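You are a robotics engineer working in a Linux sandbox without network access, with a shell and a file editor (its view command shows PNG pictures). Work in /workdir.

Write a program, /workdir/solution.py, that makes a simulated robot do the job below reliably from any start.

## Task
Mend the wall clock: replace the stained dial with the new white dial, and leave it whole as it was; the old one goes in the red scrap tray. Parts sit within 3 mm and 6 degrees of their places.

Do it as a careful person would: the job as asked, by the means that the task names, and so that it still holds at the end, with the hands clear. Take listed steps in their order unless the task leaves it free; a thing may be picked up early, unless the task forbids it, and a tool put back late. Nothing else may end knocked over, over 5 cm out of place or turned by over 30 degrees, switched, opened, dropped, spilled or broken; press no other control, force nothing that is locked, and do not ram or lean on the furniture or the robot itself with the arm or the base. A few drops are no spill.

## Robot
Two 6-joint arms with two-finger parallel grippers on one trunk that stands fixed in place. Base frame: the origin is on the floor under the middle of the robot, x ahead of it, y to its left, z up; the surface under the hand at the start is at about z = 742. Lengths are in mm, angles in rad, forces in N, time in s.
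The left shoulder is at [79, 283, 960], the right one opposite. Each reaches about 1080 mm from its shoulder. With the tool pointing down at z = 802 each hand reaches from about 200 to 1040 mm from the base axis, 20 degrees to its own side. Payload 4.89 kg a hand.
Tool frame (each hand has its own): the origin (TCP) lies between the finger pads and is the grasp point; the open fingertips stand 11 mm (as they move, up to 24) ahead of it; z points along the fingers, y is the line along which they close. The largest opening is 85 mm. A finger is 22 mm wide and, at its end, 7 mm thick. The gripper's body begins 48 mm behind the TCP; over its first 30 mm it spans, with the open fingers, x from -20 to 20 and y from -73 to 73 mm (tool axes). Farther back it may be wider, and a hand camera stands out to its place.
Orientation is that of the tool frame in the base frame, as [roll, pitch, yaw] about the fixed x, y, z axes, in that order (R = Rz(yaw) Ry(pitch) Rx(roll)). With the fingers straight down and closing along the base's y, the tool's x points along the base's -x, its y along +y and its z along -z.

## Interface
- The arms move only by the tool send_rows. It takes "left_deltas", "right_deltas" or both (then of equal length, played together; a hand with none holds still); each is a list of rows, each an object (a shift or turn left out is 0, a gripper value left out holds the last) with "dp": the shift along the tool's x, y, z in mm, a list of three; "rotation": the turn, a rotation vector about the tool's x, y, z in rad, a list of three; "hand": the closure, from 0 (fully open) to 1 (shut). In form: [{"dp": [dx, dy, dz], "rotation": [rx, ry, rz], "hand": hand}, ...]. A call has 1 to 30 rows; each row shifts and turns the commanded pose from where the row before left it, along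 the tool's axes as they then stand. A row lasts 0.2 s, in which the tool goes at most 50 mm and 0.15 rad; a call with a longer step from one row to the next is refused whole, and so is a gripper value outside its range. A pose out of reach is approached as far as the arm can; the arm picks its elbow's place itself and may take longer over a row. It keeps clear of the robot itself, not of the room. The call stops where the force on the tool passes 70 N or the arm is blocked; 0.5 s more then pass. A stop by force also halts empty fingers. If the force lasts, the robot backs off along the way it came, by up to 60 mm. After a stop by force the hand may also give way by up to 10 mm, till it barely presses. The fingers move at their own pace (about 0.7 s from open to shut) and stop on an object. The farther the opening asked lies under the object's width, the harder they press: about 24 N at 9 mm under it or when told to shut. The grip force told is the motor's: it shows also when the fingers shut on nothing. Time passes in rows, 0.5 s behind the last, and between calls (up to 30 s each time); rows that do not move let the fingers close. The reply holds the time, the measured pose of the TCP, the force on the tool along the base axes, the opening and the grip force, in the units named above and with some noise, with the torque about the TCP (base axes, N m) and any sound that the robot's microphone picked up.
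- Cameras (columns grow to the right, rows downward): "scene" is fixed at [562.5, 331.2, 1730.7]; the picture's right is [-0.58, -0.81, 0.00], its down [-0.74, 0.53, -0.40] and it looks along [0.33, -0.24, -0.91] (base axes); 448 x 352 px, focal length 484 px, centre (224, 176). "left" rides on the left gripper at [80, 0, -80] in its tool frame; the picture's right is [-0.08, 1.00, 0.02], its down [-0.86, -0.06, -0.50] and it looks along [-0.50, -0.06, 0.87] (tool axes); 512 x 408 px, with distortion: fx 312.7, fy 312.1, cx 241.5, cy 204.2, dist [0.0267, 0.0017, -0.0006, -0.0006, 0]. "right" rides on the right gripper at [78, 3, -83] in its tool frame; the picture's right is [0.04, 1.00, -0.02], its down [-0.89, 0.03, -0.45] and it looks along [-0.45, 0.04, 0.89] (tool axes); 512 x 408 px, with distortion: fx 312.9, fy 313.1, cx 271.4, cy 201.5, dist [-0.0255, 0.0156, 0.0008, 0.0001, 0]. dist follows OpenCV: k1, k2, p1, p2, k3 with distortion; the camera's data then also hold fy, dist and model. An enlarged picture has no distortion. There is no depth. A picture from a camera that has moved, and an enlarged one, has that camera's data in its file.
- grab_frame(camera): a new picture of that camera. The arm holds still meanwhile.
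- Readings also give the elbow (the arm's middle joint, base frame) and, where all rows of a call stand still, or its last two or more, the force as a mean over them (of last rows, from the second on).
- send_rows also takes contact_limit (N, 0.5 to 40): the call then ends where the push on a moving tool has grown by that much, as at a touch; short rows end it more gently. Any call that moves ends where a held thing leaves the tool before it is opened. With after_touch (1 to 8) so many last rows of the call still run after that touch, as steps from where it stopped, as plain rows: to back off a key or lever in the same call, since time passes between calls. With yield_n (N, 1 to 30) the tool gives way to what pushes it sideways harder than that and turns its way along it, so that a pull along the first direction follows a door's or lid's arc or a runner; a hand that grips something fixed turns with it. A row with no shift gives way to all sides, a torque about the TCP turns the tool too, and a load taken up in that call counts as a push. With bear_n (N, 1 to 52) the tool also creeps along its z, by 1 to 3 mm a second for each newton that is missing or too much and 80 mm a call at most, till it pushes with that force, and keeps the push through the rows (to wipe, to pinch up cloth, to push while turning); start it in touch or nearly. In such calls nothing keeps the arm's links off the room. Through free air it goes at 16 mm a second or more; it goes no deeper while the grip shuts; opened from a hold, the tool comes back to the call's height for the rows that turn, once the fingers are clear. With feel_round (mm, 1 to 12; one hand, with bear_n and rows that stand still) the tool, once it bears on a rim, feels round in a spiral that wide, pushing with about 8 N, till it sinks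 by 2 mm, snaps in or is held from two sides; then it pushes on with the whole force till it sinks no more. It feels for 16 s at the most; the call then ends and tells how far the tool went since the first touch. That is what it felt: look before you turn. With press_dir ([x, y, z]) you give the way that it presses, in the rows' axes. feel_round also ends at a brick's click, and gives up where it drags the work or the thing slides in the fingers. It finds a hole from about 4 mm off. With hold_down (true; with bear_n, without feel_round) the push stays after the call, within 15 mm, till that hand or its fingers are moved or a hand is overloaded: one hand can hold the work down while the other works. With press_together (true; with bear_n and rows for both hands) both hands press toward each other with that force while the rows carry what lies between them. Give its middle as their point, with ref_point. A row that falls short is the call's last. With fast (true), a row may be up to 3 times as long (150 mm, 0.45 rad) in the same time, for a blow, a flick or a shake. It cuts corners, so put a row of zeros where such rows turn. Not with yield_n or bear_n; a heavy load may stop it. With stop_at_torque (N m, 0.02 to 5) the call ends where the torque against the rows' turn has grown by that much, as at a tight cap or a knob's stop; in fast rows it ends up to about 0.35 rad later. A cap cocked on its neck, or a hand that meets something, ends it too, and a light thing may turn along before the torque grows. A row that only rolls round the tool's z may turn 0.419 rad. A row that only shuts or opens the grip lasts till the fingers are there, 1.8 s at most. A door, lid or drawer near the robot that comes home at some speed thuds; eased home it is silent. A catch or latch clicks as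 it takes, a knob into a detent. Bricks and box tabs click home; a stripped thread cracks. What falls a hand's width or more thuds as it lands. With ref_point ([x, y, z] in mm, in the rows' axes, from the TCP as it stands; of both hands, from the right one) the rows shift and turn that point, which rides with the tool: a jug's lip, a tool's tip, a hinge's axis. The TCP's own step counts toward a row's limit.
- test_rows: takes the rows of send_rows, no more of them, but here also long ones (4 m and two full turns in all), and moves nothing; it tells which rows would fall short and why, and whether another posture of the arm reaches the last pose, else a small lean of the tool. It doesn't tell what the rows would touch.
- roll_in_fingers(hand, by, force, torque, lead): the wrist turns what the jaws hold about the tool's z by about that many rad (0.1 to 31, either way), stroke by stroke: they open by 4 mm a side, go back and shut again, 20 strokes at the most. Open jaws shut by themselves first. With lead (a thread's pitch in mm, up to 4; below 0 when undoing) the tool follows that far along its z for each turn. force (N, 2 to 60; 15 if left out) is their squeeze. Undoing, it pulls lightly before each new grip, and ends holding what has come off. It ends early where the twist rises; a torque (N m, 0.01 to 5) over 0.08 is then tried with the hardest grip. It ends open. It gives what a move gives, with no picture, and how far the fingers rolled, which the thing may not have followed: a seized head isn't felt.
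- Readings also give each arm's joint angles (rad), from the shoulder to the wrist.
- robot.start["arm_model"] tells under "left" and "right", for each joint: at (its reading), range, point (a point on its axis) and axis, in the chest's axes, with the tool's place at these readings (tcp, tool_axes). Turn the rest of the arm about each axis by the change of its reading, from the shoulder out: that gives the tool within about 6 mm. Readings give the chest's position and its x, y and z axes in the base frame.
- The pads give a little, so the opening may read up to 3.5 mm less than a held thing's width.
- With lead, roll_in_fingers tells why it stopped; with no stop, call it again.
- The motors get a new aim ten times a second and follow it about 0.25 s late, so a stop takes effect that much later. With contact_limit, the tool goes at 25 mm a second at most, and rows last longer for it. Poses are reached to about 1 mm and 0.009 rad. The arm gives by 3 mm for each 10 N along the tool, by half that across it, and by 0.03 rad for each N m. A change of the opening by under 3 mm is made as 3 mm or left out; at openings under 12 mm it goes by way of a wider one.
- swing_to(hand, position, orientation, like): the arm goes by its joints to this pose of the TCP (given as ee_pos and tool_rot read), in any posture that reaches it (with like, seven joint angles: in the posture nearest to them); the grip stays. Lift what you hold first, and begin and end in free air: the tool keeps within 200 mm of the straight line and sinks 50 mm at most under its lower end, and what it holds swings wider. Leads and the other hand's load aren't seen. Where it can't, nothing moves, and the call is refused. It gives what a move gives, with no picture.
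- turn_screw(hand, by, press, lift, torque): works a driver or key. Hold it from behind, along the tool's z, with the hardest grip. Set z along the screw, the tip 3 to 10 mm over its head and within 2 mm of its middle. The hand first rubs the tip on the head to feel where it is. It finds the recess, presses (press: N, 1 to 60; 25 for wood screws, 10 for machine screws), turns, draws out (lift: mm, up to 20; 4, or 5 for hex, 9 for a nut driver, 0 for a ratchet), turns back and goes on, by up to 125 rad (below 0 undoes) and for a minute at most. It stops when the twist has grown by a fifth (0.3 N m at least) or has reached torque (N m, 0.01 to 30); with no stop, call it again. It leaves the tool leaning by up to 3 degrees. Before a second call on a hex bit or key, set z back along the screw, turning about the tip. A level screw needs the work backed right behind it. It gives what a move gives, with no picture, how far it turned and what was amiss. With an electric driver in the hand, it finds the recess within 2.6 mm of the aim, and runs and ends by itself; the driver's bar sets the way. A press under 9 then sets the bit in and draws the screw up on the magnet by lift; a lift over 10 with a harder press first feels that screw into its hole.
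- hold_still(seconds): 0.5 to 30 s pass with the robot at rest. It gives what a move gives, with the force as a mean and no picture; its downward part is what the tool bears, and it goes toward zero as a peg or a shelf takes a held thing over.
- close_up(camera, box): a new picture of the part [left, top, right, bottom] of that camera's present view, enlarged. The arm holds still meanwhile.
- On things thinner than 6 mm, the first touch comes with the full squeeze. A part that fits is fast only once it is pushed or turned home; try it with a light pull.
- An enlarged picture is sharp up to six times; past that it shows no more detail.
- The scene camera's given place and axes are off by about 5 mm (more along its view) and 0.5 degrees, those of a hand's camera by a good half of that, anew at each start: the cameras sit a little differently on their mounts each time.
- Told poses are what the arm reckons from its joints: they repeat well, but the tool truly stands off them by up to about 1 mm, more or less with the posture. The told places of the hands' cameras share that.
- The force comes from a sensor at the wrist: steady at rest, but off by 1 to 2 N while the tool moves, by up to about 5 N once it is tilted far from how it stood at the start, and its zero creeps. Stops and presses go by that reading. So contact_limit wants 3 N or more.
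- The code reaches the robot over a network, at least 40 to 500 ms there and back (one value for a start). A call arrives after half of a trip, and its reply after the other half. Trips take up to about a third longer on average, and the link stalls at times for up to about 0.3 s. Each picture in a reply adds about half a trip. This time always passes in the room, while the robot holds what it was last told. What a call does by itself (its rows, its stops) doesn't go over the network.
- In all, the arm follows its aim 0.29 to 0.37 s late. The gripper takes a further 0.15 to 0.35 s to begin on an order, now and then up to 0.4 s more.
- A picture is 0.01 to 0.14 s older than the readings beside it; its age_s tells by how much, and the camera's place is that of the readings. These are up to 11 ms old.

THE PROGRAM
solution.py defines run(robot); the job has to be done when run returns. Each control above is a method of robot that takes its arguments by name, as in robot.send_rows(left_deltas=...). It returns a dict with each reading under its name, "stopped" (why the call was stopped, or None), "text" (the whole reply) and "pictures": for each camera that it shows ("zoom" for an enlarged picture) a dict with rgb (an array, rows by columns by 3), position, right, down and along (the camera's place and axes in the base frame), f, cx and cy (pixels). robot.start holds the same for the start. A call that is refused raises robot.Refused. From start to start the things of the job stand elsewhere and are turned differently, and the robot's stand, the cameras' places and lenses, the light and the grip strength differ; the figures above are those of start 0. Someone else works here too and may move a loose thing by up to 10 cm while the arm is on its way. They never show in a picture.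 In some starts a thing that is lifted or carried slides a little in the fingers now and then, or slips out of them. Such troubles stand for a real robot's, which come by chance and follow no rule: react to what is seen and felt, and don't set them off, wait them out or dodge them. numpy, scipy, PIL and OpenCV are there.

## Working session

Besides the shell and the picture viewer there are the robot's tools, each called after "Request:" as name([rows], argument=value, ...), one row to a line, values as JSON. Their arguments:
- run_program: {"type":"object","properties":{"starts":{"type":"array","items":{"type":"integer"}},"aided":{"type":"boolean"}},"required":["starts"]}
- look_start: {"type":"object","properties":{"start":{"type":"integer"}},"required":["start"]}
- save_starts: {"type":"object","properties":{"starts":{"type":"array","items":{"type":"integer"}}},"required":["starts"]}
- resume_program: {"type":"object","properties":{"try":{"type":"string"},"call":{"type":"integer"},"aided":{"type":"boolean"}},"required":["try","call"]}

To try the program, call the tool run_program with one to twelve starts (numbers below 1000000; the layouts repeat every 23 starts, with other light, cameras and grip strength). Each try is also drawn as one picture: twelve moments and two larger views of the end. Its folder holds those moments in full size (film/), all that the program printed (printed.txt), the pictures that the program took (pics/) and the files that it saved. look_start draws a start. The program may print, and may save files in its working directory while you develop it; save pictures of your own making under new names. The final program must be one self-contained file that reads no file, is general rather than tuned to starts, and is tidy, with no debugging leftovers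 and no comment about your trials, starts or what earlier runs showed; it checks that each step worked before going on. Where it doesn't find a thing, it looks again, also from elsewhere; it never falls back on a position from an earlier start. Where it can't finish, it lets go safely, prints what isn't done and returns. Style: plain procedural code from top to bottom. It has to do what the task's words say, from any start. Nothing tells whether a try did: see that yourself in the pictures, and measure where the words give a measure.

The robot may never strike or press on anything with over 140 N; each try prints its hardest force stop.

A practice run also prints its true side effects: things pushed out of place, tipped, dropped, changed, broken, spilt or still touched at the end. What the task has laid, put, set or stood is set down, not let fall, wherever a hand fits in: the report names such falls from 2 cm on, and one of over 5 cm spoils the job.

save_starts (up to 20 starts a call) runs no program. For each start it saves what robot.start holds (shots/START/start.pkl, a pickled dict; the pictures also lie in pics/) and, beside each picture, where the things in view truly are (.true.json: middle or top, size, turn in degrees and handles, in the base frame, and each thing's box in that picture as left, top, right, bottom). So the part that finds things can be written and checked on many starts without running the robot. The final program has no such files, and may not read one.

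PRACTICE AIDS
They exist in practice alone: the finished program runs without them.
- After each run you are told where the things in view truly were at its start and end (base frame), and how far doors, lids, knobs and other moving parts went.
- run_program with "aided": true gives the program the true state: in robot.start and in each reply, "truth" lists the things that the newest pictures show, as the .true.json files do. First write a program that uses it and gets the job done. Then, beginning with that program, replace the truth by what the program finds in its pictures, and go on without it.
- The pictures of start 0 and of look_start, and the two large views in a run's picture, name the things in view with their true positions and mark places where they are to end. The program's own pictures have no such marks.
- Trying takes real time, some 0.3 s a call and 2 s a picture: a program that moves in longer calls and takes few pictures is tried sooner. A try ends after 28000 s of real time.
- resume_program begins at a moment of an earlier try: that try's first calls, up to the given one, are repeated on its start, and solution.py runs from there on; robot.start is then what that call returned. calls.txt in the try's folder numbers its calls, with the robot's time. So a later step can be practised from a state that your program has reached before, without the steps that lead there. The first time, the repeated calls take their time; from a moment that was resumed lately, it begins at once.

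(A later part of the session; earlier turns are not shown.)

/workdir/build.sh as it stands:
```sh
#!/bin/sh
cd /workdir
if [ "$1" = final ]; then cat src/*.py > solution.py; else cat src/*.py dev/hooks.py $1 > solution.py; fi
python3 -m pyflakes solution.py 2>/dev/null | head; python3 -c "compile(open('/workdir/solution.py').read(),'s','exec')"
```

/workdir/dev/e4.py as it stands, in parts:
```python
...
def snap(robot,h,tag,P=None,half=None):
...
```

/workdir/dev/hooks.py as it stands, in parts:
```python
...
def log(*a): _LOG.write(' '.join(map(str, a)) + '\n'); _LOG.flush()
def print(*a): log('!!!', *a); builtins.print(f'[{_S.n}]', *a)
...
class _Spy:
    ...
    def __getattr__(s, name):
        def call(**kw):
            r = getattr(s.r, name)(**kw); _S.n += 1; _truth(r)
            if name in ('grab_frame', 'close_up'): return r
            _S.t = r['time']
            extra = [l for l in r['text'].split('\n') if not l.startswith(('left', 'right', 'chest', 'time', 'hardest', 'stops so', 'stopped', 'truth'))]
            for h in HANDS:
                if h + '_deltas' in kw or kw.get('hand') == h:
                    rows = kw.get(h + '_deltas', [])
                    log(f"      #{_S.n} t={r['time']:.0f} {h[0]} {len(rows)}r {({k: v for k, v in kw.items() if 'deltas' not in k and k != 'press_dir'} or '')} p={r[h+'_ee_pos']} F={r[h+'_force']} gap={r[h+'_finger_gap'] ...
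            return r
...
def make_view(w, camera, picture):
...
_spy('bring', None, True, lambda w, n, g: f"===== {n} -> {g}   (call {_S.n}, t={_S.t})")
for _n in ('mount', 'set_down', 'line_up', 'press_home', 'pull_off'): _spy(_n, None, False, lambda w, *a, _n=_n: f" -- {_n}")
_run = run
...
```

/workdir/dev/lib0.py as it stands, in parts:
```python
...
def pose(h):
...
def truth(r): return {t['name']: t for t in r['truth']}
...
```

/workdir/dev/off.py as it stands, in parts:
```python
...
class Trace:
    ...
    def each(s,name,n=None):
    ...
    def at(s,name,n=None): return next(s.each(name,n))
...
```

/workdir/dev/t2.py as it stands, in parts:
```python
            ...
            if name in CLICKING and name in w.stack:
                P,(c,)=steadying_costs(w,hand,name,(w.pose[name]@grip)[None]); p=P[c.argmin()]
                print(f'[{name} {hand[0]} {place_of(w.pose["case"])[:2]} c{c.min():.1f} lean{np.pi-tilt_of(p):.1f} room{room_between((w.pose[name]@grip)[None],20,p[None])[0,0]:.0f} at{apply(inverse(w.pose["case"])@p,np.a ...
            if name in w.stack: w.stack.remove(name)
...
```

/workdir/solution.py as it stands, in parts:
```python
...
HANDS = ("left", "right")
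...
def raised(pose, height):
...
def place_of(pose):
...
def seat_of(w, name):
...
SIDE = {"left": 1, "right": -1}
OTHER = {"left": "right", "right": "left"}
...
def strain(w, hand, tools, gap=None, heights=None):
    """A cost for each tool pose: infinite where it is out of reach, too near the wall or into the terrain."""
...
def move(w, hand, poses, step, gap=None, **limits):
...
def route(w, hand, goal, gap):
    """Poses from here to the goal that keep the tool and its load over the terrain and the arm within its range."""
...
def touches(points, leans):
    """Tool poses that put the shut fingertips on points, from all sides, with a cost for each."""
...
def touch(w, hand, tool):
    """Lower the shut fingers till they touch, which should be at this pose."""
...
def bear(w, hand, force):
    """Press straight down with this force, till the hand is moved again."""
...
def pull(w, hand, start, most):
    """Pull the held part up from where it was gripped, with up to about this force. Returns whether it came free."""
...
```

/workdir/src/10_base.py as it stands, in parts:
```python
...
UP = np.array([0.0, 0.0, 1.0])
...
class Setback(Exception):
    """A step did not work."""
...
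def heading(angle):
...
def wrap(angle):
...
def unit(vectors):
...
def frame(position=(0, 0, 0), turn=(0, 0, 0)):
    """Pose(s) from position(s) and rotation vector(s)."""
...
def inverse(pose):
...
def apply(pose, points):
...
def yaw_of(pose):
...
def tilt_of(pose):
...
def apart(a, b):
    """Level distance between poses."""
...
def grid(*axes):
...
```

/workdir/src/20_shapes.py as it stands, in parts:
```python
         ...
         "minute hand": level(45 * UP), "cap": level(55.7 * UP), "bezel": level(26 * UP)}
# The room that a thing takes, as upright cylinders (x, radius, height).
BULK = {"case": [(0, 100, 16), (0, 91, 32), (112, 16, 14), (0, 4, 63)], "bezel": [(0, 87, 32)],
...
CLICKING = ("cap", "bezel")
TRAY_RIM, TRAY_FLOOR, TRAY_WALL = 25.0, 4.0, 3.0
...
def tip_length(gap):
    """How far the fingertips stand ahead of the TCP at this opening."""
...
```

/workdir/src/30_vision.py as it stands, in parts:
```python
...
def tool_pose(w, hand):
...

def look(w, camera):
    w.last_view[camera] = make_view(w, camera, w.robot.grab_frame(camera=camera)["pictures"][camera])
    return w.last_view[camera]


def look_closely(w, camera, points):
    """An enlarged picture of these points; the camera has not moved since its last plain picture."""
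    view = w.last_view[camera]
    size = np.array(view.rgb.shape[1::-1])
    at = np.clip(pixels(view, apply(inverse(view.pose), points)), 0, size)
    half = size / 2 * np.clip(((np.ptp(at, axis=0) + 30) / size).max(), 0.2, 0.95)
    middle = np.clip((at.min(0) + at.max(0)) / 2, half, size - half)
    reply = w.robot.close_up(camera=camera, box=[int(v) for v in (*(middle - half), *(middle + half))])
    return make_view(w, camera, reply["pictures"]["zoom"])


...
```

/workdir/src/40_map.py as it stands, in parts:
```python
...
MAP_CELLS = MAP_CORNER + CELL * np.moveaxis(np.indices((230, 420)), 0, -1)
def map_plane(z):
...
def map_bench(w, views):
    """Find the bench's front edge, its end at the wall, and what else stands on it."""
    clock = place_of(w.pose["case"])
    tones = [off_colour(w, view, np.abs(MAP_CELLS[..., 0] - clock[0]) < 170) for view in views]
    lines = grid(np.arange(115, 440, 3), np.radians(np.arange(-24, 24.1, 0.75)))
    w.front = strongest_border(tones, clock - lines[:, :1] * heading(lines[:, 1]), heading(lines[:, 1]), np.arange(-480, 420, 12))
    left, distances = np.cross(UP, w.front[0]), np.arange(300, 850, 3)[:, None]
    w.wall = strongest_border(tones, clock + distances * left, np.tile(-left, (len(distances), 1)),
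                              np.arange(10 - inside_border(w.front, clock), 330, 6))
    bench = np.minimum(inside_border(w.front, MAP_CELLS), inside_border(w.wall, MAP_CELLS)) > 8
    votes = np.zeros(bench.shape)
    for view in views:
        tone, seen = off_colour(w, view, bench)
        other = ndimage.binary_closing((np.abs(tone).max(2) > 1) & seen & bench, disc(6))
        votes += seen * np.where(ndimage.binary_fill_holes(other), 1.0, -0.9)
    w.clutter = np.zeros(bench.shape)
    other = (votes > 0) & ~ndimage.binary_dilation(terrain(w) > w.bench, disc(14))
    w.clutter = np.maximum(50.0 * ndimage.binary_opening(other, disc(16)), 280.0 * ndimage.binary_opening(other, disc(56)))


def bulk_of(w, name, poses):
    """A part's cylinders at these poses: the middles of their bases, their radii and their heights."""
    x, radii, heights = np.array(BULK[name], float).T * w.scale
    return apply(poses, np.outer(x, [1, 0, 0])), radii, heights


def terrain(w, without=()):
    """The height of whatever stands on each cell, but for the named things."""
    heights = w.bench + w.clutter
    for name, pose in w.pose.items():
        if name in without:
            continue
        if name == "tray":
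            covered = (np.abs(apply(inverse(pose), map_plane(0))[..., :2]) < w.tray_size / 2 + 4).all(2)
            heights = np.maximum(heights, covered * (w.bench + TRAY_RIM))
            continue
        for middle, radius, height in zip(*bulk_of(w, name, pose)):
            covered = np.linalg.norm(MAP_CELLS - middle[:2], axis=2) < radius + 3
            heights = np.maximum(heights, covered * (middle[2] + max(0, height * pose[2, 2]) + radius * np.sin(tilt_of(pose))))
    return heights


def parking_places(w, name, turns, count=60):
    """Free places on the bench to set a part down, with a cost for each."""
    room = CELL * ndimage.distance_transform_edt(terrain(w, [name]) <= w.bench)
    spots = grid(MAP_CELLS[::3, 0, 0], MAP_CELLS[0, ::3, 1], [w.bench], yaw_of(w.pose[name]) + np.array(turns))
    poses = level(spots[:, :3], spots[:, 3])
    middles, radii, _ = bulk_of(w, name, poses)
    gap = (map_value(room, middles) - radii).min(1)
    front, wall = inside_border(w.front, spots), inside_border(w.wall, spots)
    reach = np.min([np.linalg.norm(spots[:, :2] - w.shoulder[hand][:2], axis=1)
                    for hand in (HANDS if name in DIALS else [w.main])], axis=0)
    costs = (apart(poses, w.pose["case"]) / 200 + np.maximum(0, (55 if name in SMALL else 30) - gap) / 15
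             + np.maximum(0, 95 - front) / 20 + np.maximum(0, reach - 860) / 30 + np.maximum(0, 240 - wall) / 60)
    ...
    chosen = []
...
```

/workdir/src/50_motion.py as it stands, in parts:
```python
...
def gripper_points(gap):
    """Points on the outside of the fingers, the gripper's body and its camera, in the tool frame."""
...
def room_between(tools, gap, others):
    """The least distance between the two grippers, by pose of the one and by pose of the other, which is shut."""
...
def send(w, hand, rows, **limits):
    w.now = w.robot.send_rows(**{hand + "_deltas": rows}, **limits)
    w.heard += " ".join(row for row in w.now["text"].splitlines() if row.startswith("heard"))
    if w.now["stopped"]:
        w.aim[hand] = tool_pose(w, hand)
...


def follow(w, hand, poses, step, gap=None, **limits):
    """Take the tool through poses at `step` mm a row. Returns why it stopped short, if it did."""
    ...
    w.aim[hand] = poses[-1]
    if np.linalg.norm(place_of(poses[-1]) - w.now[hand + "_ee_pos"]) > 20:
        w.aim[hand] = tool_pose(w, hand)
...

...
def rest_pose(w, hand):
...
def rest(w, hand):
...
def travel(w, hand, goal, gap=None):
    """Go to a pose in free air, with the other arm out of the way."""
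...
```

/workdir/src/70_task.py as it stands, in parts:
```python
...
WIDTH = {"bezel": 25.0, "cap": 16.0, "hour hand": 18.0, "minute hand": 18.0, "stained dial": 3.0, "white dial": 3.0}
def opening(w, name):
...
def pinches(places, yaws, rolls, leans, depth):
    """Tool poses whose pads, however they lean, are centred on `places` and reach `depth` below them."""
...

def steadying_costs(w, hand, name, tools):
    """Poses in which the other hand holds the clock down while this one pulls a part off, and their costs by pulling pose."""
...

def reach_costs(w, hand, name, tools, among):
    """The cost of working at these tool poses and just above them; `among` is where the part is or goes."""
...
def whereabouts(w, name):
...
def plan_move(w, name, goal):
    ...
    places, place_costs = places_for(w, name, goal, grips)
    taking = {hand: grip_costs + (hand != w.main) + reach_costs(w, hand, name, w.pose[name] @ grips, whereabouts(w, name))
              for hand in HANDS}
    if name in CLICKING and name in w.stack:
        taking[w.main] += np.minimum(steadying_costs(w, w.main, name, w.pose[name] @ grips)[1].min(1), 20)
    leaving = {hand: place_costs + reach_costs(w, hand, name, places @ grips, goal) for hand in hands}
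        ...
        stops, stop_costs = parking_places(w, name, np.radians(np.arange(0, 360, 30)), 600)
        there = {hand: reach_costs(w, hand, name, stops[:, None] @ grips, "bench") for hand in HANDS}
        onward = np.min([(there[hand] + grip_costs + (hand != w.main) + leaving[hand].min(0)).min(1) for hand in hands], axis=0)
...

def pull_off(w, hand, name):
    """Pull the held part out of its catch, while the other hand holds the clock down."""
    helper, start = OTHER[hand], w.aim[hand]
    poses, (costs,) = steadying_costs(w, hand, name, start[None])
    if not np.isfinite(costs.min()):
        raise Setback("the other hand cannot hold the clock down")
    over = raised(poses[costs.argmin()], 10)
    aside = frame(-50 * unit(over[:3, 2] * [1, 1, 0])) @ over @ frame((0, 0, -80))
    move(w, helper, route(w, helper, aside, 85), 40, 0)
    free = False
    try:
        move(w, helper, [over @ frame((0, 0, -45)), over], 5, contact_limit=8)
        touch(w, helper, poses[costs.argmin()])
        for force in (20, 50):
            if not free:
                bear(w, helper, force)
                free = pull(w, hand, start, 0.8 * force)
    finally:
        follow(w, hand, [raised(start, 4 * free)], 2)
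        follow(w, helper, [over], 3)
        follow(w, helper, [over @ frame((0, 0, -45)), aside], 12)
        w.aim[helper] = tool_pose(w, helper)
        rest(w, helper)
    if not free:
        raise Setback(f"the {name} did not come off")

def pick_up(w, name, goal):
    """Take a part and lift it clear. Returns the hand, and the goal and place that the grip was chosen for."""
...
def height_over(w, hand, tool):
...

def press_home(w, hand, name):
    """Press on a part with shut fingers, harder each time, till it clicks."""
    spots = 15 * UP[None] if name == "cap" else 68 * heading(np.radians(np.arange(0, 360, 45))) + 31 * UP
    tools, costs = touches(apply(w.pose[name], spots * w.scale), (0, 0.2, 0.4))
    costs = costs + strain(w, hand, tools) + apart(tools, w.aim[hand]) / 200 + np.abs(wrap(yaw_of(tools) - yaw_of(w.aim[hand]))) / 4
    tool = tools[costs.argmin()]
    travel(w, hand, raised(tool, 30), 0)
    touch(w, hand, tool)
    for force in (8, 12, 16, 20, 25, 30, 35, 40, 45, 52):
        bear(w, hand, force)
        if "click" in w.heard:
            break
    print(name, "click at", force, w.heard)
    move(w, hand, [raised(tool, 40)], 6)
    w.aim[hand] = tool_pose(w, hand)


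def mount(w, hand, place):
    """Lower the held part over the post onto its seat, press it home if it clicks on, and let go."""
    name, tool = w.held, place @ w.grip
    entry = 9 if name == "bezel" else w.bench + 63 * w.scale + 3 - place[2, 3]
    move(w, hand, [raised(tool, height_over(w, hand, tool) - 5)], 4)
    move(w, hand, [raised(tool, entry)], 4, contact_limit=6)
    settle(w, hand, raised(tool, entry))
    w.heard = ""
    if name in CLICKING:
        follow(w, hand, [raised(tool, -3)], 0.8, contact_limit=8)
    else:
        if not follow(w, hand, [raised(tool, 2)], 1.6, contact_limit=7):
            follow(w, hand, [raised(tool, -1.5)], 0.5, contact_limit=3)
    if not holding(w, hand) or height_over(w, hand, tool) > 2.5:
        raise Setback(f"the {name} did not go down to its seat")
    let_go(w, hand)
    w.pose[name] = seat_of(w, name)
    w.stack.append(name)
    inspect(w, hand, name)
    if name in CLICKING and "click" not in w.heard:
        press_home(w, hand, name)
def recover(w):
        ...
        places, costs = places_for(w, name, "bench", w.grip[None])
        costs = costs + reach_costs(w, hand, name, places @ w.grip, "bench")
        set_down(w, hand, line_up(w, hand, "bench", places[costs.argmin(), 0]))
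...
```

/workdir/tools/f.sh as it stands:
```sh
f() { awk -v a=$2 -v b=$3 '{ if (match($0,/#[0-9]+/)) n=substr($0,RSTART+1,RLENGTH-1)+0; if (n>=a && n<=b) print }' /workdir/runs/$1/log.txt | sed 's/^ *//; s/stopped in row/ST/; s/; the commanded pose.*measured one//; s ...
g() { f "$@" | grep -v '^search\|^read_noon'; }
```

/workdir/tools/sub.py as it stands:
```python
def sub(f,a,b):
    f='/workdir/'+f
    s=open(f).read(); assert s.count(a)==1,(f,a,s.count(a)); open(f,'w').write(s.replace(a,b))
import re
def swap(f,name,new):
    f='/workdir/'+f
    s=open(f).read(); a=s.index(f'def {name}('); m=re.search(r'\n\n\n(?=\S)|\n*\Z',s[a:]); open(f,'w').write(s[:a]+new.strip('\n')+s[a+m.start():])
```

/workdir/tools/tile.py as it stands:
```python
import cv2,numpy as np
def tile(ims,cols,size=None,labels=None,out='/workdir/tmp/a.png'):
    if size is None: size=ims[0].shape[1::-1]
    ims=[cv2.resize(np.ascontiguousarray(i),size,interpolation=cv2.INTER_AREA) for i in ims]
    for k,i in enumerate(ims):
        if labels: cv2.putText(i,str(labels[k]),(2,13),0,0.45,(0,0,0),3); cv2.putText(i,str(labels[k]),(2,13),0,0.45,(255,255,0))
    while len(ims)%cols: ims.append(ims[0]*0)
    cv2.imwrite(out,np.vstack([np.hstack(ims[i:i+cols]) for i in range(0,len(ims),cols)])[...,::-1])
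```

```bash
cd /workdir
cat > dev/mkresume.py <<'E'
import sys,os,base64,zlib; sys.path.insert(0,'/workdir/dev')
from off import *
run_,fn,n,body=sys.argv[1:5]
T=Trace(run_); w,*args=T.at(fn,int(n)); d=vars(w); d.pop('trace'); d['last_view']={}
args=[a for a in args if not hasattr(a,'rgb')]
blob=base64.b64encode(zlib.compress(pickle.dumps((d,args))))
open('/workdir/tmp/res.py','w').write(open(body).read()+f'''
import base64, zlib
def _run(robot):
    d, args = pickle.loads(zlib.decompress(base64.b64decode({blob!r})))
    w = SimpleNamespace(**d); w.robot = robot; _S.n = {n}
    if "left_ee_pos" in robot.start: w.now = robot.start
    body(w, *args)
''')
os.system('/workdir/build.sh tmp/res.py')
E
sed -i "s/'pull_off'): _spy(_n, None, False/'pull_off'): _spy(_n, None, True/; s/(r\['stopped'\] or '')\[:110\]/(r['stopped'] or '')[:220]/" dev/hooks.py
cat > tmp/b1.py <<'E'
def body(w, hand, name):
    helper = OTHER[hand]
    w.pose['bezel'] = raised(seat_of(w, 'bezel'), 1.3)
    T = {}
    for h, leans in ((hand, (0, 0.2)), (helper, (0.3, 0.5, 0.7))):
        tools, costs = touches(place_of(w.pose['bezel']) + np.array([[0, SIDE[h] * 70, 31]]) * w.scale, leans)
        costs = costs + strain(w, h, tools) + 4 * SIDE[h] * tools[:, 1, 0]
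        T[h] = tools[costs.argmin()]
        move(w, h, route(w, h, raised(T[h], 30), 85), 40, 0)
        touch(w, h, T[h])
    for f in (4, 7, 10, 13, 16, 20, 25, 30, 40, 50):
        for h in HANDS:
            bear(w, h, f)
        if 'snap' in w.heard: break
    print(f, w.heard)
    for h in HANDS: move(w, h, [raised(T[h], 30)], 5)
E
python3 dev/mkresume.py 010_start0 inspect 275 tmp/b1.py; grep '=====' runs/010_start1/log.txt;  grep -h "#175 \|#247 " runs/010_start0/log.txt | cut -c100-
```

```text
===== bezel -> bench   (call 18, t=27.8)
===== cap -> bench   (call 47, t=96.0)
topped in row 8 (left hand): the force on the tool changed by as much as was asked; the commanded pose now li 
opped in row 10 (left hand): the force on the tool changed by as much as was asked; the commanded pose now l 
```

Request:
resume_program(try="010_start0", call=275, aided=true)

```text
start 0: the program ran to its end; ended at 538 s after 12 calls; force stops 0; side effects: none; picture: runs/011_start0/film.png
truly, at the start (base frame, mm): clock case middle [869.0, 41.0, 775.0], turned -99.0 degrees; white dial middle [885.0, -181.0, 750.0], turned 91.0 degrees; hour hand middle [852.0, 30.0, 784.0], turned 171.0 degrees; minute hand middle [878.0, 40.0, 794.0], turned -99.0 degrees; brass hand cap middle [854.0, 44.0, 808.0], turned -99.0 degrees; cream bezel middle [854.0, 44.0, 786.0], turned -99.0 degrees; stained dial middle [859.0, 43.0, 784.0], turned -99.0 degrees; scrap top [914.0, 304.0, 746.0], turned -104.0 degrees; red scrap tray middle [914.0, 304.0, 755.0], turned -104.0 degrees; green paint sample middle [648.0, -467.0, 761.0], turned -127.0 degrees
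truly, at the end (base frame, mm): clock case middle [870.0, 42.0, 775.0], turned -99.0 degrees; white dial middle [860.0, 43.0, 784.0], turned -98.0 degrees; hour hand middle [853.0, 30.0, 784.0], turned 172.0 degrees; minute hand middle [877.0, 40.0, 794.0], turned -99.0 degrees; brass hand cap middle [855.0, 44.0, 808.0], turned -98.0 degrees; cream bezel middle [855.0, 44.0, 786.0], turned -98.0 degrees; stained dial middle [921.0, 314.0, 754.0], turned -64.0 degrees; scrap top [914.0, 304.0, 746.0], turned -104.0 degrees; red scrap tray middle [914.0, 304.0, 755.0], turned -104.0 degrees; leaflet middle [1146.0, 133.0, 874.0], turned -84.0 degrees; fern stamp middle [794.0, -415.0, 754.0], turned -44.0 degrees
[285] 4 heard: snap
```

```bash
cd /workdir && cut -c1-330 runs/011_start0/log.txt
cat > tmp/b2.py <<'E'
def pull(w, hand, start, most):
    if most < 20: return False
    for height in (4, 8, 12):
        move(w, hand, [raised(start, height)], 0.7)
    for turn in ((0,0,0.15),(0,0,-0.15),(0,0.06,0),(0,-0.06,0),(0.04,0,0),(-0.04,0,0),(0,0,0)):
        log('turn', turn)
        move(w, hand, [raised(start, 12) @ frame((0,0,19)) @ frame(turn=np.array(turn)*k/5) @ frame((0,0,-19)) for k in (5,)], 0.3)
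        log(w.now[hand+'_torque'])
        if 'pop' in w.heard: return True
    move(w, OTHER[hand], [raised(w.aim[OTHER[hand]], -5)], 1)
    for height in np.arange(16, 36, 2):
        move(w, hand, [raised(start, height)], 0.7)
        if 'pop' in w.heard: return True
    return False
def body(w, name, goal):
    pick_up(w, name, goal)
E
python3 dev/mkresume.py 010_start1 bring 47 tmp/b2.py
```

```text
      #276 t=511 l 16r  p=[854.1, 116.2, 857.0] F=[0.9, 0.0, -1.1] gap=0.0/17  
      #277 t=513 l 7r {'contact_limit': 5} p=[854.3, 116.3, 834.0] F=[0.6, 0.2, -0.6] gap=0.0/17  
      #278 t=516 l 15r {'contact_limit': 4} p=[854.3, 116.3, 826.9] F=[0.6, -0.5, 1.1] gap=0.0/16 stopped in row 13 (left hand): the force on the tool changed by as much as was asked; the commanded pose now lies on the row's line, as far along as the tool got 
      #279 t=520 r 15r  p=[853.7, -25.2, 859.1] F=[0.0, 0.0, 0.7] gap=0.0/20  
      #280 t=522 r 7r {'contact_limit': 5} p=[853.6, -25.2, 836.5] F=[1.0, -0.2, 0.8] gap=0.0/19  
      #281 t=523 r 2r  p=[854.6, -25.8, 835.6] F=[0.6, -0.1, 0.8] gap=0.0/20  
      #282 t=524 r 2r  p=[854.7, -27.3, 835.7] F=[1.0, 0.4, 1.0] gap=0.0/20  
      #283 t=527 r 15r {'contact_limit': 4} p=[854.4, -27.8, 829.9] F=[0.7, -0.2, 1.1] gap=0.0/19 stopped in row 11 (right hand): the force on the tool changed by as much as was asked (hand on the other arm); the commanded pose now lies on the row's line, as far along as the tool got 
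      #284 t=530 l 12r {'bear_n': 4, 'hold_down': True} p=[853.7, 116.6, 826.2] F=[-0.7, 0.0, 4.8] gap=0.0/17  
      #285 t=533 r 12r {'bear_n': 4, 'hold_down': True} p=[854.4, -28.3, 828.2] F=[1.0, -0.4, 4.1] gap=0.0/19 otherF=[0.3, -0.7, 4.1] [853.6, 116.3, 826.1]  ['heard: snap']
!!! 4 heard: snap
      #286 t=536 l 8r  p=[854.2, 116.8, 851.0] F=[1.9, 2.7, -16.4] gap=0.0/17 otherF=[-0.1, -2.0, 15.1] [855.8, -27.8, 849.6]  
      #287 t=538 r 8r  p=[854.5, -26.2, 873.4] F=[0.8, -0.3, 0.1] gap=0.0/19  
END t=537.9 cpu=1 views=0
```

Request:
resume_program(try="010_start1", call=47, aided=true)

```text
start 1: the program ran to its end; ended at 166 s after 30 calls; force stops 0; side effects: ck cap is still touched; picture: runs/012_start1/film.png
truly, at the start (base frame, mm): clock case middle [904.0, 160.0, 774.0], turned -110.0 degrees; white dial middle [896.0, 497.0, 749.0], turned 150.0 degrees; hour hand middle [885.0, 151.0, 782.0], turned 160.0 degrees; minute hand middle [912.0, 157.0, 793.0], turned -110.0 degrees; brass hand cap middle [890.0, 165.0, 806.0], turned -110.0 degrees; cream bezel middle [890.0, 165.0, 785.0], turned -110.0 degrees; stained dial middle [894.0, 163.0, 782.0], turned -110.0 degrees; scrap top [875.0, -155.0, 745.0], turned -85.0 degrees; green paint sample middle [764.0, -296.0, 760.0], turned -60.0 degrees; red scrap tray middle [875.0, -155.0, 753.0], turned -85.0 degrees
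truly, at the end (base frame, mm): clock case middle [904.0, 159.0, 774.0], turned -110.0 degrees; white dial middle [896.0, 497.0, 749.0], turned 150.0 degrees; hour hand middle [885.0, 151.0, 782.0], turned 160.0 degrees; minute hand middle [911.0, 155.0, 793.0], turned -111.0 degrees; brass hand cap middle [890.0, 164.0, 806.0], turned -107.0 degrees; cream bezel middle [773.0, 358.0, 758.0], turned -110.0 degrees; stained dial middle [894.0, 162.0, 782.0], turned -110.0 degrees; scrap top [875.0, -155.0, 745.0], turned -85.0 degrees; red scrap tray middle [875.0, -155.0, 753.0], turned -85.0 degrees; leaflet middle [1250.0, 237.0, 874.0], turned -84.0 degrees; green paint sample middle [764.0, -296.0, 760.0], turned -60.0 degrees
[77] Traceback (most recent call last):
  File "solution.py", line 1542, in run
    try: _run(_Spy(robot))
         ~~~~^^^^^^^^^^^^^
  File "solution.py", line 1567, in _run
    body(w, *args)
    ~~~~^^^^^^^^^^
  File "solution.py", line 1560, in body
    pick_up(w, name, goal)
    ~~~~~~~^^^^^^^^^^^^^^^
  File "solution.py", line 1244, in pick_up
    pull_off(w, hand, name)
    ~~~~~~~~^^^^^^^^^^^^^^^
  File "solution.py", line 1520, in outer
    r = inner(w, *a, **k)
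  File "solution.py", line 1208, in pull_off
    free = pull(w, hand, start, 0.8 * force)
  File "solution.py", line 1554, in pull
    move(w, OTHER[hand], [raised(w.aim[OTHER[hand]], -5)], 1)
    ~~~~^^^^^^^^^^^^^^^^^^^^^^^^^^^^^^^^^^^^^^^^^^^^^^^^^^^^^
  File "solution.py", line 670, in move
    raise Setback(stopped)
<run_path>.Setback: the arm fell short
```

```bash
cd /workdir && . tools/f.sh; g 012_start1 58 76
```

```text
#58 t=122 r 2r p=[870.3,108.7,805.3] F=[-2.7,-0.6,1.3] gap=0.0/44 
#59 t=123 r 2r p=[871.0,109.4,805.3] F=[-2.9,-0.5,1.4] gap=0.0/44 
#60 t=126 r 15r {lim4} p=[871.0,109.4,799.3] F=[-2.5,-0.2,2.0] gap=0.0/45 ST 11; the commanded pose now lies on the row's line,as far along as the tool got 
#61 t=129 r 12r {'bear_n': 20,'hold_down': True} p=[871.1,109.3,798.9] F=[-5.4,-0.6,20.4] gap=0.0/45 
#62 t=132 r 12r {'bear_n': 50,'hold_down': True} p=[871.1,108.9,798.7] F=[-5.9,1.3,50.5] gap=0.0/45 otherF=[4.9,1.1,0.1] [888.7,164.0,823.9] 
#63 t=134 l 7r p=[888.6,163.9,824.1] F=[6.2,-0.2,-7.4] gap=16.4/55 otherF=[-6.5,0.8,51.1] [871.2,108.7,798.7] 
#64 t=136 l 7r p=[888.4,163.5,824.4] F=[5.9,-1.9,-13.5] gap=16.4/54 otherF=[-7.1,0.0,51.2] [871.2,108.4,798.7] 
#65 t=139 l 7r p=[888.4,162.8,825.2] F=[7.4,-2.6,-20.1] gap=16.4/54 otherF=[-9.7,-2.6,51.3] [871.4,108.2,798.9] 
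turn (0,0,0.15)
#66 t=140 l 3r p=[888.2,162.7,825.5] F=[9.9,-4.9,-18.9] gap=16.4/55 otherF=[-8.9,-2.3,51.0] [871.4,108.1,798.9] 
[0.11,-0.25,0.02]
turn (0,0,-0.15)
#67 t=142 l 4r p=[888.1,162.8,825.5] F=[5.6,-2.7,-19.8] gap=16.4/55 otherF=[-7.9,-2.0,50.7] [871.5,108.3,798.9] 
[0.08,-0.3,0.0]
turn (0,0.06,0)
#68 t=144 l 5r p=[888.7,162.4,826.0] F=[5.5,-2.4,-18.3] gap=16.4/55 otherF=[-8.9,-2.7,50.9] [871.4,108.1,798.9] 
[0.0,-0.35,0.0]
turn (0,-0.06,0)
#69 t=146 l 9r p=[886.5,162.9,826.1] F=[8.3,-1.6,-20.8] gap=16.4/55 otherF=[-8.7,-2.4,50.9] [871.4,108.1,798.9] 
[0.05,0.06,0.02]
turn (0.04,0,0)
#70 t=148 l 6r p=[887.9,163.8,825.9] F=[6.1,-1.7,-21.7] gap=16.8/54 otherF=[-8.2,-1.3,51.2] [871.5,108.5,798.8] 
[0.18,-0.28,0.01]
turn (-0.04,0,0)
#71 t=151 l 7r p=[887.4,161.8,827.0] F=[4.0,-2.2,-18.7] gap=16.4/54 otherF=[-9.1,-2.9,50.4] [871.2,107.9,799.0] 
[-0.38,-0.14,-0.01]
turn (0,0,0)
#72 t=152 l 4r p=[887.6,163.1,826.4] F=[6.7,-3.8,-21.4] gap=16.4/54 otherF=[-8.1,-2.0,50.9] [871.4,108.4,798.9] 
[0.07,-0.41,-0.02]
#73 t=154 r 7r p=[871.4,108.3,798.8] F=[-9.9,-2.5,57.4] gap=0.0/44 otherF=[7.8,-3.8,-21.6] [887.5,163.1,826.5] 
#74 t=157 l 8r p=[887.9,164.4,824.8] F=[3.2,0.8,-2.0] gap=16.4/55 otherF=[-5.3,1.8,57.2] [871.6,109.3,798.4] 
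#75 t=159 r 5r p=[872.0,109.8,798.6] F=[-2.5,-0.2,41.3] gap=0.0/45 
#76 t=162 r 12r p=[839.1,-2.2,821.9] F=[-2.3,-0.3,0.6] gap=0.0/44 
```

```bash
cd /workdir && . tools/f.sh; g 010_start1 30 36; python3 - <<'E'
import sys; sys.path.insert(0,'tools')
from sub import *
sub('src/50_motion.py','''w.now[hand + "_ee_pos"]) > 20:''','''w.now[hand + "_ee_pos"]) > 15 + np.linalg.norm(w.now[hand + "_force"]):''')
E
cat > tmp/b2.py <<'E'
def pull(w, hand, start, most):
    if most < 20: return False
    move(w, OTHER[hand], [raised(w.aim[OTHER[hand]], -7)], 1)
    for height in np.arange(4, 40, 2):
        move(w, hand, [raised(start, height)], 0.7)
        if 'pop' in w.heard: return True
        if height in (20, 30, 38):
            r = w.robot.grab_frame(camera=OTHER[hand]); log([(n, _S.truth[n]['centre'], _S.truth[n]['tilt']) for n in ('case', 'cap', 'minute hand') if n in _S.fresh])
    return False
def body(w, name, goal):
    pick_up(w, name, goal)
E
python3 dev/mkresume.py 010_start1 bring 47 tmp/b2.py
```

```text
#30 t=57 r 2r p=[886.6,152.8,843.1] F=[-2.5,-1.0,1.5] gap=0.0/44 
#31 t=60 r 15r {lim4} p=[886.6,152.4,837.6] F=[-2.8,-0.1,2.0] gap=0.0/45 ST 12; the commanded pose now 
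#32 t=64 r 12r {'bear_n': 20,'hold_down': True} p=[886.5,152.1,837.3] F=[-7.8,-2.8,20.6] gap=0.0/45 
#33 t=65 l 4r p=[901.5,239.1,813.3] F=[1.1,0.4,-1.1] gap=26.5/55 otherF=[-7.3,-2.6,20.8] [886.5,152.2,837.3] ['heard: pop']
#34 t=67 l 3r p=[901.9,238.7,815.7] F=[0.0,0.2,-0.8] gap=26.5/55 otherF=[-7.3,-2.7,20.6] [886.5,152.2,837.3] 
#35 t=69 r 8r p=[886.9,152.7,843.6] F=[-2.4,-0.6,0.5] gap=0.0/44 
#36 t=72 r 12r p=[857.4,45.1,894.4] F=[-1.8,-0.4,0.5] gap=0.0/44 
```

Request:
resume_program(try="010_start1", call=47, aided=true)

```text
start 1: the program ran to its end; ended at 170 s after 31 calls; force stops 0; side effects: ck cap is still touched; picture: runs/013_start1/film.png
truly, at the start (base frame, mm): clock case middle [904.0, 160.0, 774.0], turned -110.0 degrees; white dial middle [896.0, 497.0, 749.0], turned 150.0 degrees; hour hand middle [885.0, 151.0, 782.0], turned 160.0 degrees; minute hand middle [912.0, 157.0, 793.0], turned -110.0 degrees; brass hand cap middle [890.0, 165.0, 806.0], turned -110.0 degrees; cream bezel middle [890.0, 165.0, 785.0], turned -110.0 degrees; stained dial middle [894.0, 163.0, 782.0], turned -110.0 degrees; scrap top [875.0, -155.0, 745.0], turned -85.0 degrees; green paint sample middle [764.0, -296.0, 760.0], turned -60.0 degrees; red scrap tray middle [875.0, -155.0, 753.0], turned -85.0 degrees
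truly, at the end (base frame, mm): clock case middle [903.0, 161.0, 774.0], turned -108.0 degrees; white dial middle [896.0, 497.0, 749.0], turned 150.0 degrees; hour hand middle [884.0, 153.0, 782.0], turned 161.0 degrees; minute hand middle [910.0, 158.0, 793.0], turned -109.0 degrees; brass hand cap middle [889.0, 164.0, 823.0], turned -109.0 degrees; cream bezel middle [773.0, 358.0, 758.0], turned -110.0 degrees; stained dial middle [893.0, 163.0, 782.0], turned -108.0 degrees; scrap top [875.0, -155.0, 745.0], turned -85.0 degrees; red scrap tray middle [875.0, -155.0, 753.0], turned -85.0 degrees; leaflet middle [1250.0, 237.0, 874.0], turned -84.0 degrees
```

```bash
cd /workdir && . tools/f.sh; g 013_start1 50 78
```

```text
#50 t=102 l 6r p=[887.7,163.3,844.3] F=[-0.1,0.3,0.4] gap=31.3/0 
#51 t=104 l 2r p=[888.8,163.8,844.2] F=[0.2,-0.1,0.6] gap=31.3/0 
#52 t=106 l 7r {lim5} p=[889.2,163.7,824.3] F=[-0.3,-0.3,0.1] gap=31.3/0 
#53 t=108 l 2r p=[889.1,164.0,824.1] F=[-0.7,1.2,-0.1] gap=16.4/54 
-- pull_off
#54 t=112 r 19r p=[840.3,-2.9,853.3] F=[-2.9,-0.4,1.3] gap=0.0/44 
#55 t=118 r 27r {lim8} p=[870.8,110.1,809.7] F=[-3.5,-1.0,1.1] gap=0.0/44 
#56 t=120 r 2r {lim5} p=[870.8,110.1,806.4] F=[-3.0,-0.3,0.6] gap=0.0/44 
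#57 t=121 r 2r p=[871.3,109.4,806.2] F=[-3.1,-0.5,0.8] gap=0.0/44 
#58 t=124 r 15r {lim4} p=[871.2,109.7,799.1] F=[-2.6,-0.6,2.3] gap=0.0/45 ST 11; the commanded pose now lies on the row's line,as far along as the tool got 
#59 t=127 r 12r {'bear_n': 20,'hold_down': True} p=[871.2,109.5,798.7] F=[-5.2,-0.9,20.2] gap=0.0/45 
#60 t=130 r 12r {'bear_n': 50,'hold_down': True} p=[871.3,109.2,798.5] F=[-5.9,1.4,50.2] gap=0.0/44 otherF=[4.7,-0.4,0.0] [889.0,164.0,824.1] 
#61 t=133 r 9r p=[871.5,109.1,798.4] F=[-10.2,-0.7,60.3] gap=0.0/45 otherF=[5.3,-0.6,0.0] [889.0,164.0,824.1] 
#62 t=135 l 7r p=[889.0,163.9,824.2] F=[7.4,-1.2,-6.8] gap=16.4/55 otherF=[-10.1,-0.4,60.9] [871.7,109.0,798.4] 
#63 t=136 l 4r p=[888.9,163.8,824.4] F=[7.9,-1.7,-10.6] gap=16.4/54 otherF=[-10.2,-0.8,61.4] [871.8,108.9,798.4] 
#64 t=138 l 4r p=[888.8,163.6,824.6] F=[9.0,-1.8,-13.6] gap=16.4/55 otherF=[-10.1,-1.1,61.2] [871.8,108.7,798.4] 
#65 t=140 l 4r p=[888.7,163.4,824.8] F=[7.6,-3.1,-16.9] gap=16.4/54 otherF=[-10.4,-1.3,60.8] [871.9,108.7,798.4] 
#66 t=141 l 4r p=[888.7,163.1,825.3] F=[8.4,-3.9,-20.3] gap=16.4/55 otherF=[-11.1,-2.2,61.6] [871.9,108.5,798.4] 
#67 t=143 l 4r p=[888.6,162.8,825.6] F=[8.4,-3.8,-21.8] gap=16.4/54 otherF=[-11.0,-2.6,61.1] [871.8,108.3,798.4] 
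#68 t=144 l 4r p=[888.2,162.4,826.0] F=[11.3,-5.5,-29.9] gap=16.4/55 otherF=[-11.6,-3.5,62.7] [871.6,108.0,798.7] 
#69 t=146 l 4r p=[888.0,162.3,826.4] F=[10.1,-7.2,-32.8] gap=16.8/55 otherF=[-11.5,-3.4,62.8] [871.6,107.9,798.7] 
#70 t=148 l 4r p=[887.6,162.4,827.0] F=[10.4,-6.9,-34.4] gap=16.8/55 otherF=[-11.9,-3.2,63.2] [871.5,107.9,798.8] 
[('case',[903.0,159.0,776.0],2),('cap',[888.0,163.0,809.0],2),('minute hand',[911.0,156.0,796.0],3)]
#72 t=150 l 4r p=[887.2,162.3,827.7] F=[9.1,-7.5,-38.1] gap=16.8/55 otherF=[-12.9,-3.3,63.0] [871.4,108.0,798.9] 
#73 t=152 l 4r p=[889.3,164.1,848.9] F=[-0.2,-0.5,-0.3] gap=16.8/55 otherF=[-5.0,2.4,59.9] [871.8,109.8,798.5] ['heard: pop']
#74 t=155 l 12r p=[889.0,163.6,830.6] F=[-0.6,0.3,2.8] gap=16.8/55 otherF=[-5.5,2.5,60.1] [871.7,109.9,798.5] 
#75 t=159 r 15r p=[871.1,110.2,802.9] F=[-2.5,0.1,1.0] gap=0.0/44 otherF=[-4.9,2.2,5.3] [889.5,164.2,830.3] 
#76 t=162 r 12r p=[841.2,-2.4,849.2] F=[-2.7,-0.5,0.4] gap=0.0/44 otherF=[-4.8,2.4,5.8] [889.6,164.3,830.3] 
#77 t=167 r 19r p=[429.9,-269.3,1063.6] F=[0.1,0.4,0.5] gap=0.0/44 otherF=[-5.7,2.1,6.0] [889.8,164.3,830.3] 
#78 t=169 l 4r p=[889.0,164.0,841.2] F=[-0.1,-0.3,-0.6] gap=16.8/55 
END t=169.4 cpu=2 views=1
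```

```bash
cd /workdir
python3 - <<'E'
import sys; sys.path.insert(0,'tools')
from sub import *
f='src/20_shapes.py'
s=open(f).read(); a=s.index('# The room that a thing takes'); b=s.index('DIALS = ')
s=s[:a]+'''# The room that a thing takes, as upright rings (x, inner radius, outer radius, height), the main one first.
DIAL_BULK = [(0, 60, 65, 16), (0, 0, 62, 3), (69, 0, 6, 3)]
BULK = {"case": [(0, 0, 100, 16), (0, 0, 91, 26), (0, 0, 75, 32), (70, 0, 8, 39), (112, 0, 16, 14), (0, 0, 4, 63)],
        "bezel": [(0, 61, 87, 31)], "stained dial": DIAL_BULK, "white dial": DIAL_BULK, "cap": [(0, 0, 8, 15)],
        "hour hand": [(0, 0, 9, 10), (16, 0, 5, 2.2), (28, 0, 7, 2.2)],
        "minute hand": [(0, 0, 9, 10), (16, 0, 4, 2.2), (27, 0, 4, 2.2), (38, 0, 5, 2.2), (50, 0, 4, 2.2)]}
'''+s[b:]; open(f,'w').write(s)
f='src/40_map.py'
sub(f,'''    x, radii, heights = np.array''','''    x, _, radii, heights = np.array''')
sub(f,"A part's cylinders at these poses: the middles of their bases, their radii","A part's rings at these poses: the middles of their bases, their outer radii")
swap(f,'terrain','''
def terrain(w, without=()):
    """The height of whatever stands on each cell, but for the named things."""
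    heights = w.bench + w.clutter
    for name, pose in w.pose.items():
        if name in without:
            continue
        if name == "tray":
            outside = (np.abs(apply(inverse(pose), map_plane(0))[..., :2]) - w.tray_size / 2).max(2)
            heights = np.maximum(heights, (outside < 3) * (w.bench + np.where(outside > -7, TRAY_RIM, TRAY_FLOOR)))
            continue
        for (_, inner, _, _), middle, outer, height in zip(BULK[name], *bulk_of(w, name, pose)):
            distance = np.linalg.norm(MAP_CELLS - middle[:2], axis=2)
            top = middle[2] + max(0, height * pose[2, 2]) + outer * np.sin(tilt_of(pose))
            heights = np.maximum(heights, (distance > inner * w.scale - 2) * (distance < outer + 2) * top)
    return heights
''')
sub(f,'ndimage.distance_transform_edt(terrain(w, [name]) <= w.bench)','ndimage.distance_transform_edt(~ndimage.binary_fill_holes(terrain(w, [name]) > w.bench))')
sub(f,'~ndimage.binary_dilation(terrain(w) > w.bench','~ndimage.binary_dilation(ndimage.binary_fill_holes(terrain(w) > w.bench)')
f='src/50_motion.py'
sub(f,'''    w.heard += " ".join(row for row in w.now["text"].splitlines() if row.startswith("heard"))
''','''    listen(w, w.now)
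''')
f='src/30_vision.py'
sub(f,'''def look(w, camera):
    w.last_view[camera] = make_view(w, camera, w.robot.grab_frame(camera=camera)["pictures"][camera])
''','''def listen(w, reply):
    w.heard += " ".join(row for row in reply["text"].splitlines() if row.startswith("heard"))
    return reply


def look(w, camera):
    w.last_view[camera] = make_view(w, camera, listen(w, w.robot.grab_frame(camera=camera))["pictures"][camera])
''')
sub(f,'make_view(w, camera, reply["pictures"]["zoom"])','make_view(w, camera, listen(w, reply)["pictures"]["zoom"])')
f='src/70_task.py'
swap(f,'touches','''
def touches(w, hand, points, leans):
    """Tool poses that put the shut fingertips on points, from all sides, with a cost for each."""
    which, yaws, leans = grid(np.arange(len(points)), np.radians(np.arange(0, 360, 15)), leans).T
    tools = pinches(points[which.astype(int)], yaws, 0 * leans, leans, 0.01) @ frame((0, 0, -tip_length(0)))
    return tools, 2 * leans ** 2 + strain(w, hand, raised(tools, 3), 0, terrain(w))


def helping_touches(w, helper, points):
    """Touches for the second hand, which leans away to its own side."""
    tools, costs = touches(w, helper, points, np.r_[-8:-3, 4:12] / 10)
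    return tools, costs + 4 + 4 * SIDE[helper] * unit(tools[:, :2, 2])[:, 1]


def side_by_side(tools, gap, others, costs):
    """The best of the second hand's poses, and their costs beside each of the first hand's poses."""
    best = np.argsort(costs)[:250]
    room = room_between(tools, gap, others[best])
    return others[best], np.where(room > 5, costs[best] + np.maximum(0, 22 - room) / 6, np.inf)
''')
swap(f,'steadying_costs','''
def steadying_poses(w, helper, name):
    """Poses in which the second hand holds the clock down, near its middle, while this part is pulled off; and their costs."""
    s, case = w.scale, w.pose["case"]
    spots = np.vstack([radius * heading(np.radians(np.arange(15, 360, 30))) + 35 * UP for radius in (27, 34, 42)])
    if name == "bezel":
        spots = np.vstack([spots, 70.7 * UP])
    tools, costs = helping_touches(w, helper, apply(case, spots * s))
    costs += np.repeat(np.hypot(spots[:, 0], spots[:, 1]), len(costs) // len(spots)) / 7
    points = apply(inverse(case) @ tools, gripper_points(0))
    over_rim = np.where(np.hypot(points[..., 0], points[..., 1]) > 60 * s - 4, points[..., 2], 200).min(1) - (57 if name == "bezel" else 40) * s
    return tools, costs + np.where(over_rim > 10, np.maximum(0, 18 - over_rim) / 5, np.inf)
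''')
sub(f,'np.minimum(steadying_costs(w, w.main, name, w.pose[name] @ grips)[1].min(1), 20)','''np.minimum(30, side_by_side(w.pose[name] @ grips, WIDTH[name], *steadying_poses(w, OTHER[w.main], name))[1].min(1))''')
swap(f,'reach_costs','''
def reach_costs(w, hand, name, tools, ignoring=None):
    """The cost of handling a part at these tool poses and just above them."""
    return strain(w, hand, tools, opening(w, name), terrain(w, [name, ignoring])) / 2 + strain(w, hand, raised(tools, 60)) / 2
''')
sub(f,'w.pose[name] @ grips, whereabouts(w, name))','w.pose[name] @ grips)')
sub(f,'stops[:, None] @ grips, "bench")','stops[:, None] @ grips)')
sub(f,'places @ w.grip, "bench")','places @ w.grip)')
swap(f,'pull','''
def way_in(tool):
    """The poses by which the second hand comes in from its side to just over a pose."""
    over = raised(tool, 10)
    return [frame(-50 * unit(over[:3, 2] * [1, 1, 0])) @ over @ frame((0, 0, -80)), over @ frame((0, 0, -45)), over]


def lend_hand(w, helper, tool):
    """Bring the second hand's shut fingers to touch the clock beside the first."""
    aside, *rest_of_way = way_in(tool)
    move(w, helper, route(w, helper, aside, 85), 40, 0)
    move(w, helper, rest_of_way, 5, contact_limit=8)
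    touch(w, helper, tool)


def withdraw(w, helper):
    """Take the second hand off the clock and out of the way."""
    aside, back, over = way_in(tool_pose(w, helper))
    follow(w, helper, [raised(over, 3)], 3)
    follow(w, helper, [back, aside], 12)
    w.aim[helper] = tool_pose(w, helper)
    rest(w, helper)
''')
swap(f,'pull_off','''
def pull_off(w, hand, name):
    """Pull the held part out of its catch, while the other hand holds the clock down."""
    helper, start, slack = OTHER[hand], w.aim[hand], w.now[hand + "_force"][2]
    tools, (costs,) = side_by_side(start[None], WIDTH[name], *steadying_poses(w, helper, name))
    if not np.isfinite(costs.min()):
        raise Setback("the other hand cannot hold the clock down")
    free, height, pull = False, 0, 0
    try:
        lend_hand(w, helper, tools[costs.argmin()])
        for hold, hardest_pull in ((20, 12), (52, 55)):
            bear(w, helper, hold)
            while not free and pull < hardest_pull and height < 44:
                height += 2
                move(w, hand, [raised(start, height)], 0.7)
                pull = slack - w.now[hand + "_force"][2]
                free = "pop" in w.heard or (height_over(w, hand, start) > 4 and pull < 5)
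            if free:
                return
        raise Setback(f"the {name} did not come off")
    finally:
        if not free:
            follow(w, hand, [start], 2)
        withdraw(w, helper)
''')
swap(f,'press_home','''
def press_home(w, hand, name):
    """Press on a part with shut fingers, harder each time, till it snaps in: on the bezel, from both sides at once."""
    helper, top = OTHER[hand], place_of(w.pose[name]) + BULK[name][0][3] * w.scale * UP
    across = (70 * w.scale if name == "bezel" else 0) * unit(np.array([[0.4, SIDE[hand], 0]]))
    tools, costs = touches(w, hand, top + across, (-0.2, 0, 0.2, 0.4, 0.6))
    costs += np.abs(wrap(yaw_of(tools) - yaw_of(w.aim[hand]))) / 4
    if name == "bezel":
        others, pairs = side_by_side(tools, 0, *helping_touches(w, helper, top - across))
        costs += pairs.min(1)
    if not np.isfinite(costs.min()):
        raise Setback(f"the {name} is out of reach for pressing")
    tool = tools[costs.argmin()]
    travel(w, hand, raised(tool, 30), 0)
    try:
        touch(w, hand, tool)
        if name == "bezel":
            lend_hand(w, helper, others[pairs[costs.argmin()].argmin()])
        for force in (6, 12, 20, 30, 40, 52):
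            for presser in (HANDS if name == "bezel" else [hand]):
                bear(w, presser, force)
            if snapped(w):
                return
        raise Setback(f"the {name} did not snap in")
    finally:
        follow(w, hand, [raised(tool, 6)], 3)
        if apart(w.aim[helper], rest_pose(w, helper)) > 5:
            withdraw(w, helper)
        follow(w, hand, [raised(tool, 50)], 10)
        w.aim[hand] = tool_pose(w, hand)


def snapped(w):
    return "snap" in w.heard or "click" in w.heard
''')
sub(f,'''    if name in CLICKING and "click" not in w.heard:''','''    if name in CLICKING and not snapped(w):''')
sub(f,'''        if not follow(w, hand, [raised(tool, 2)], 1.6, contact_limit=7):
''','''        if not all(follow(w, hand, [raised(tool, 2)], step, contact_limit=7) for step in (1.6, 0.8, 0.8)):
''')
sub('dev/hooks.py',"(r['stopped'] or '')[:220]","(r['stopped'] or '').split('; the commanded')[0][:220]")
s=open('dev/t2.py').read().replace("steadying_costs(w,hand,name,(w.pose[name]@grip)[None])","side_by_side((w.pose[name]@grip)[None],20,*steadying_poses(w,OTHER[hand],name))").replace("lean{np.pi-tilt_of(p):.1f}","lean{np.arcsin(p[2,0]):.1f}"); open('dev/t2.py','w').write(s)
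E
./build.sh; cd dev; python3 t2.py | cut -c1-260
```

```text
0 [bezel l [854.  44.] c2.0 lean0.9 room21 at[-0.  0. 74.] dir90 span727] [cap l [854.  44.] c7.8 lean-0.6 room5 at[  5. -10.  48.] dir90 span741] stain l tray 0.0; white r clock 0.4; 5.0s
1 [bezel l [890. 165.] c2.5 lean0.9 room20 at[-0.  0. 73.] dir75 span778] [cap l [890. 165.] c8.8 lean-0.6 room6 at[-11. -17.  48.] dir75 span776] stain l tray 0.0; white l bench 0.0; white l clock 0.0; 8.8s
2 [bezel r [821. -47.] c2.7 lean0.9 room17 at[ 0. -0. 68.] dir-90 span697] [cap r [821. -47.] c7.9 lean-0.5 room8 at[-6. 14. 44.] dir-90 span712] stain l tray 0.0; white r clock 0.0; 5.0s
3 [bezel l [849. 141.] c2.9 lean-0.7 room12 at[-3. 16. 82.] dir75 span748] [cap l [849. 141.] c7.9 lean-0.5 room8 at[  0. -15.  44.] dir90 span776] stain l tray 0.0; white l clock 0.0; 4.9s
4 [bezel l [841. 129.] c2.0 lean0.9 room21 at[ 0.  0. 75.] dir90 span749] [cap l [841. 129.] c7.3 lean-0.5 room11 at[ -7. -17.  47.] dir90 span763] stain l tray 0.0; white r bench 0.0; white l clock 0.0; 9.1s
5 [bezel l [769. 165.] c2.9 lean-0.7 room11 at[-3. 16. 80.] dir90 span719] cap l bench -0.1; [cap l [769. 165.] c7.8 lean-0.5 room8 at[  5. -13.  43.] dir90 span726] stain l tray 0.0; white l clock 0.4; 4.9s
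6 [bezel l [803. 122.] c2.6 lean1.0 room20 at[-0.  0. 70.] dir90 span707] [cap l [803. 122.] c7.7 lean-0.5 room9 at[  7. -14.  45.] dir90 span736] stain l tray 0.0; white l clock 0.0; 5.0s
7 [bezel l [847. 167.] c2.0 lean0.9 room21 at[ 0.  0. 76.] dir90 span772] [cap l [847. 167.] c7.4 lean-0.5 room11 at[ -2. -18.  48.] dir75 span765] stain l tray 0.0; white r clock 0.0; 4.8s
8 [bezel l [803. 170.] c2.0 lean0.9 room21 at[-0.  0. 75.] dir90 span735] [cap l [803. 170.] c7.3 lean-0.5 room11 at[  7. -16.  47.] dir90 span759] stain l tray 0.0; white l clock 0.0; 5.0s
9 [bezel l [737. 224.] c2.4 lean1.0 room21 at[ 0.  0. 71.] dir90 span704] [cap l [737. 224.] c7.6 lean-0.5 room9 at[ -8. -15.  45.] dir90 span725] stain l tray 0.0; white l clock 0.0; 5.0s
10 [bezel l [722. 254.] c2.9 lean-0.7 room11 at[ 4. 16. 81.] dir90 span733] [cap l [722. 254.] c8.1 lean-0.5 room8 at[ -9. -13.  43.] dir105 span761] stain l tray 0.0; white l clock 0.0; 5.1s
11 [bezel l [806. 245.] c2.7 lean-0.7 room13 at[ 8. 14. 84.] dir75 span770] cap l bench 0.1; [cap l [806. 245.] c9.2 lean-0.6 room5 at[-20.   4.  47.] dir60 span736] stain l tray 0.0; white l clock 0.0; 4.8s
```

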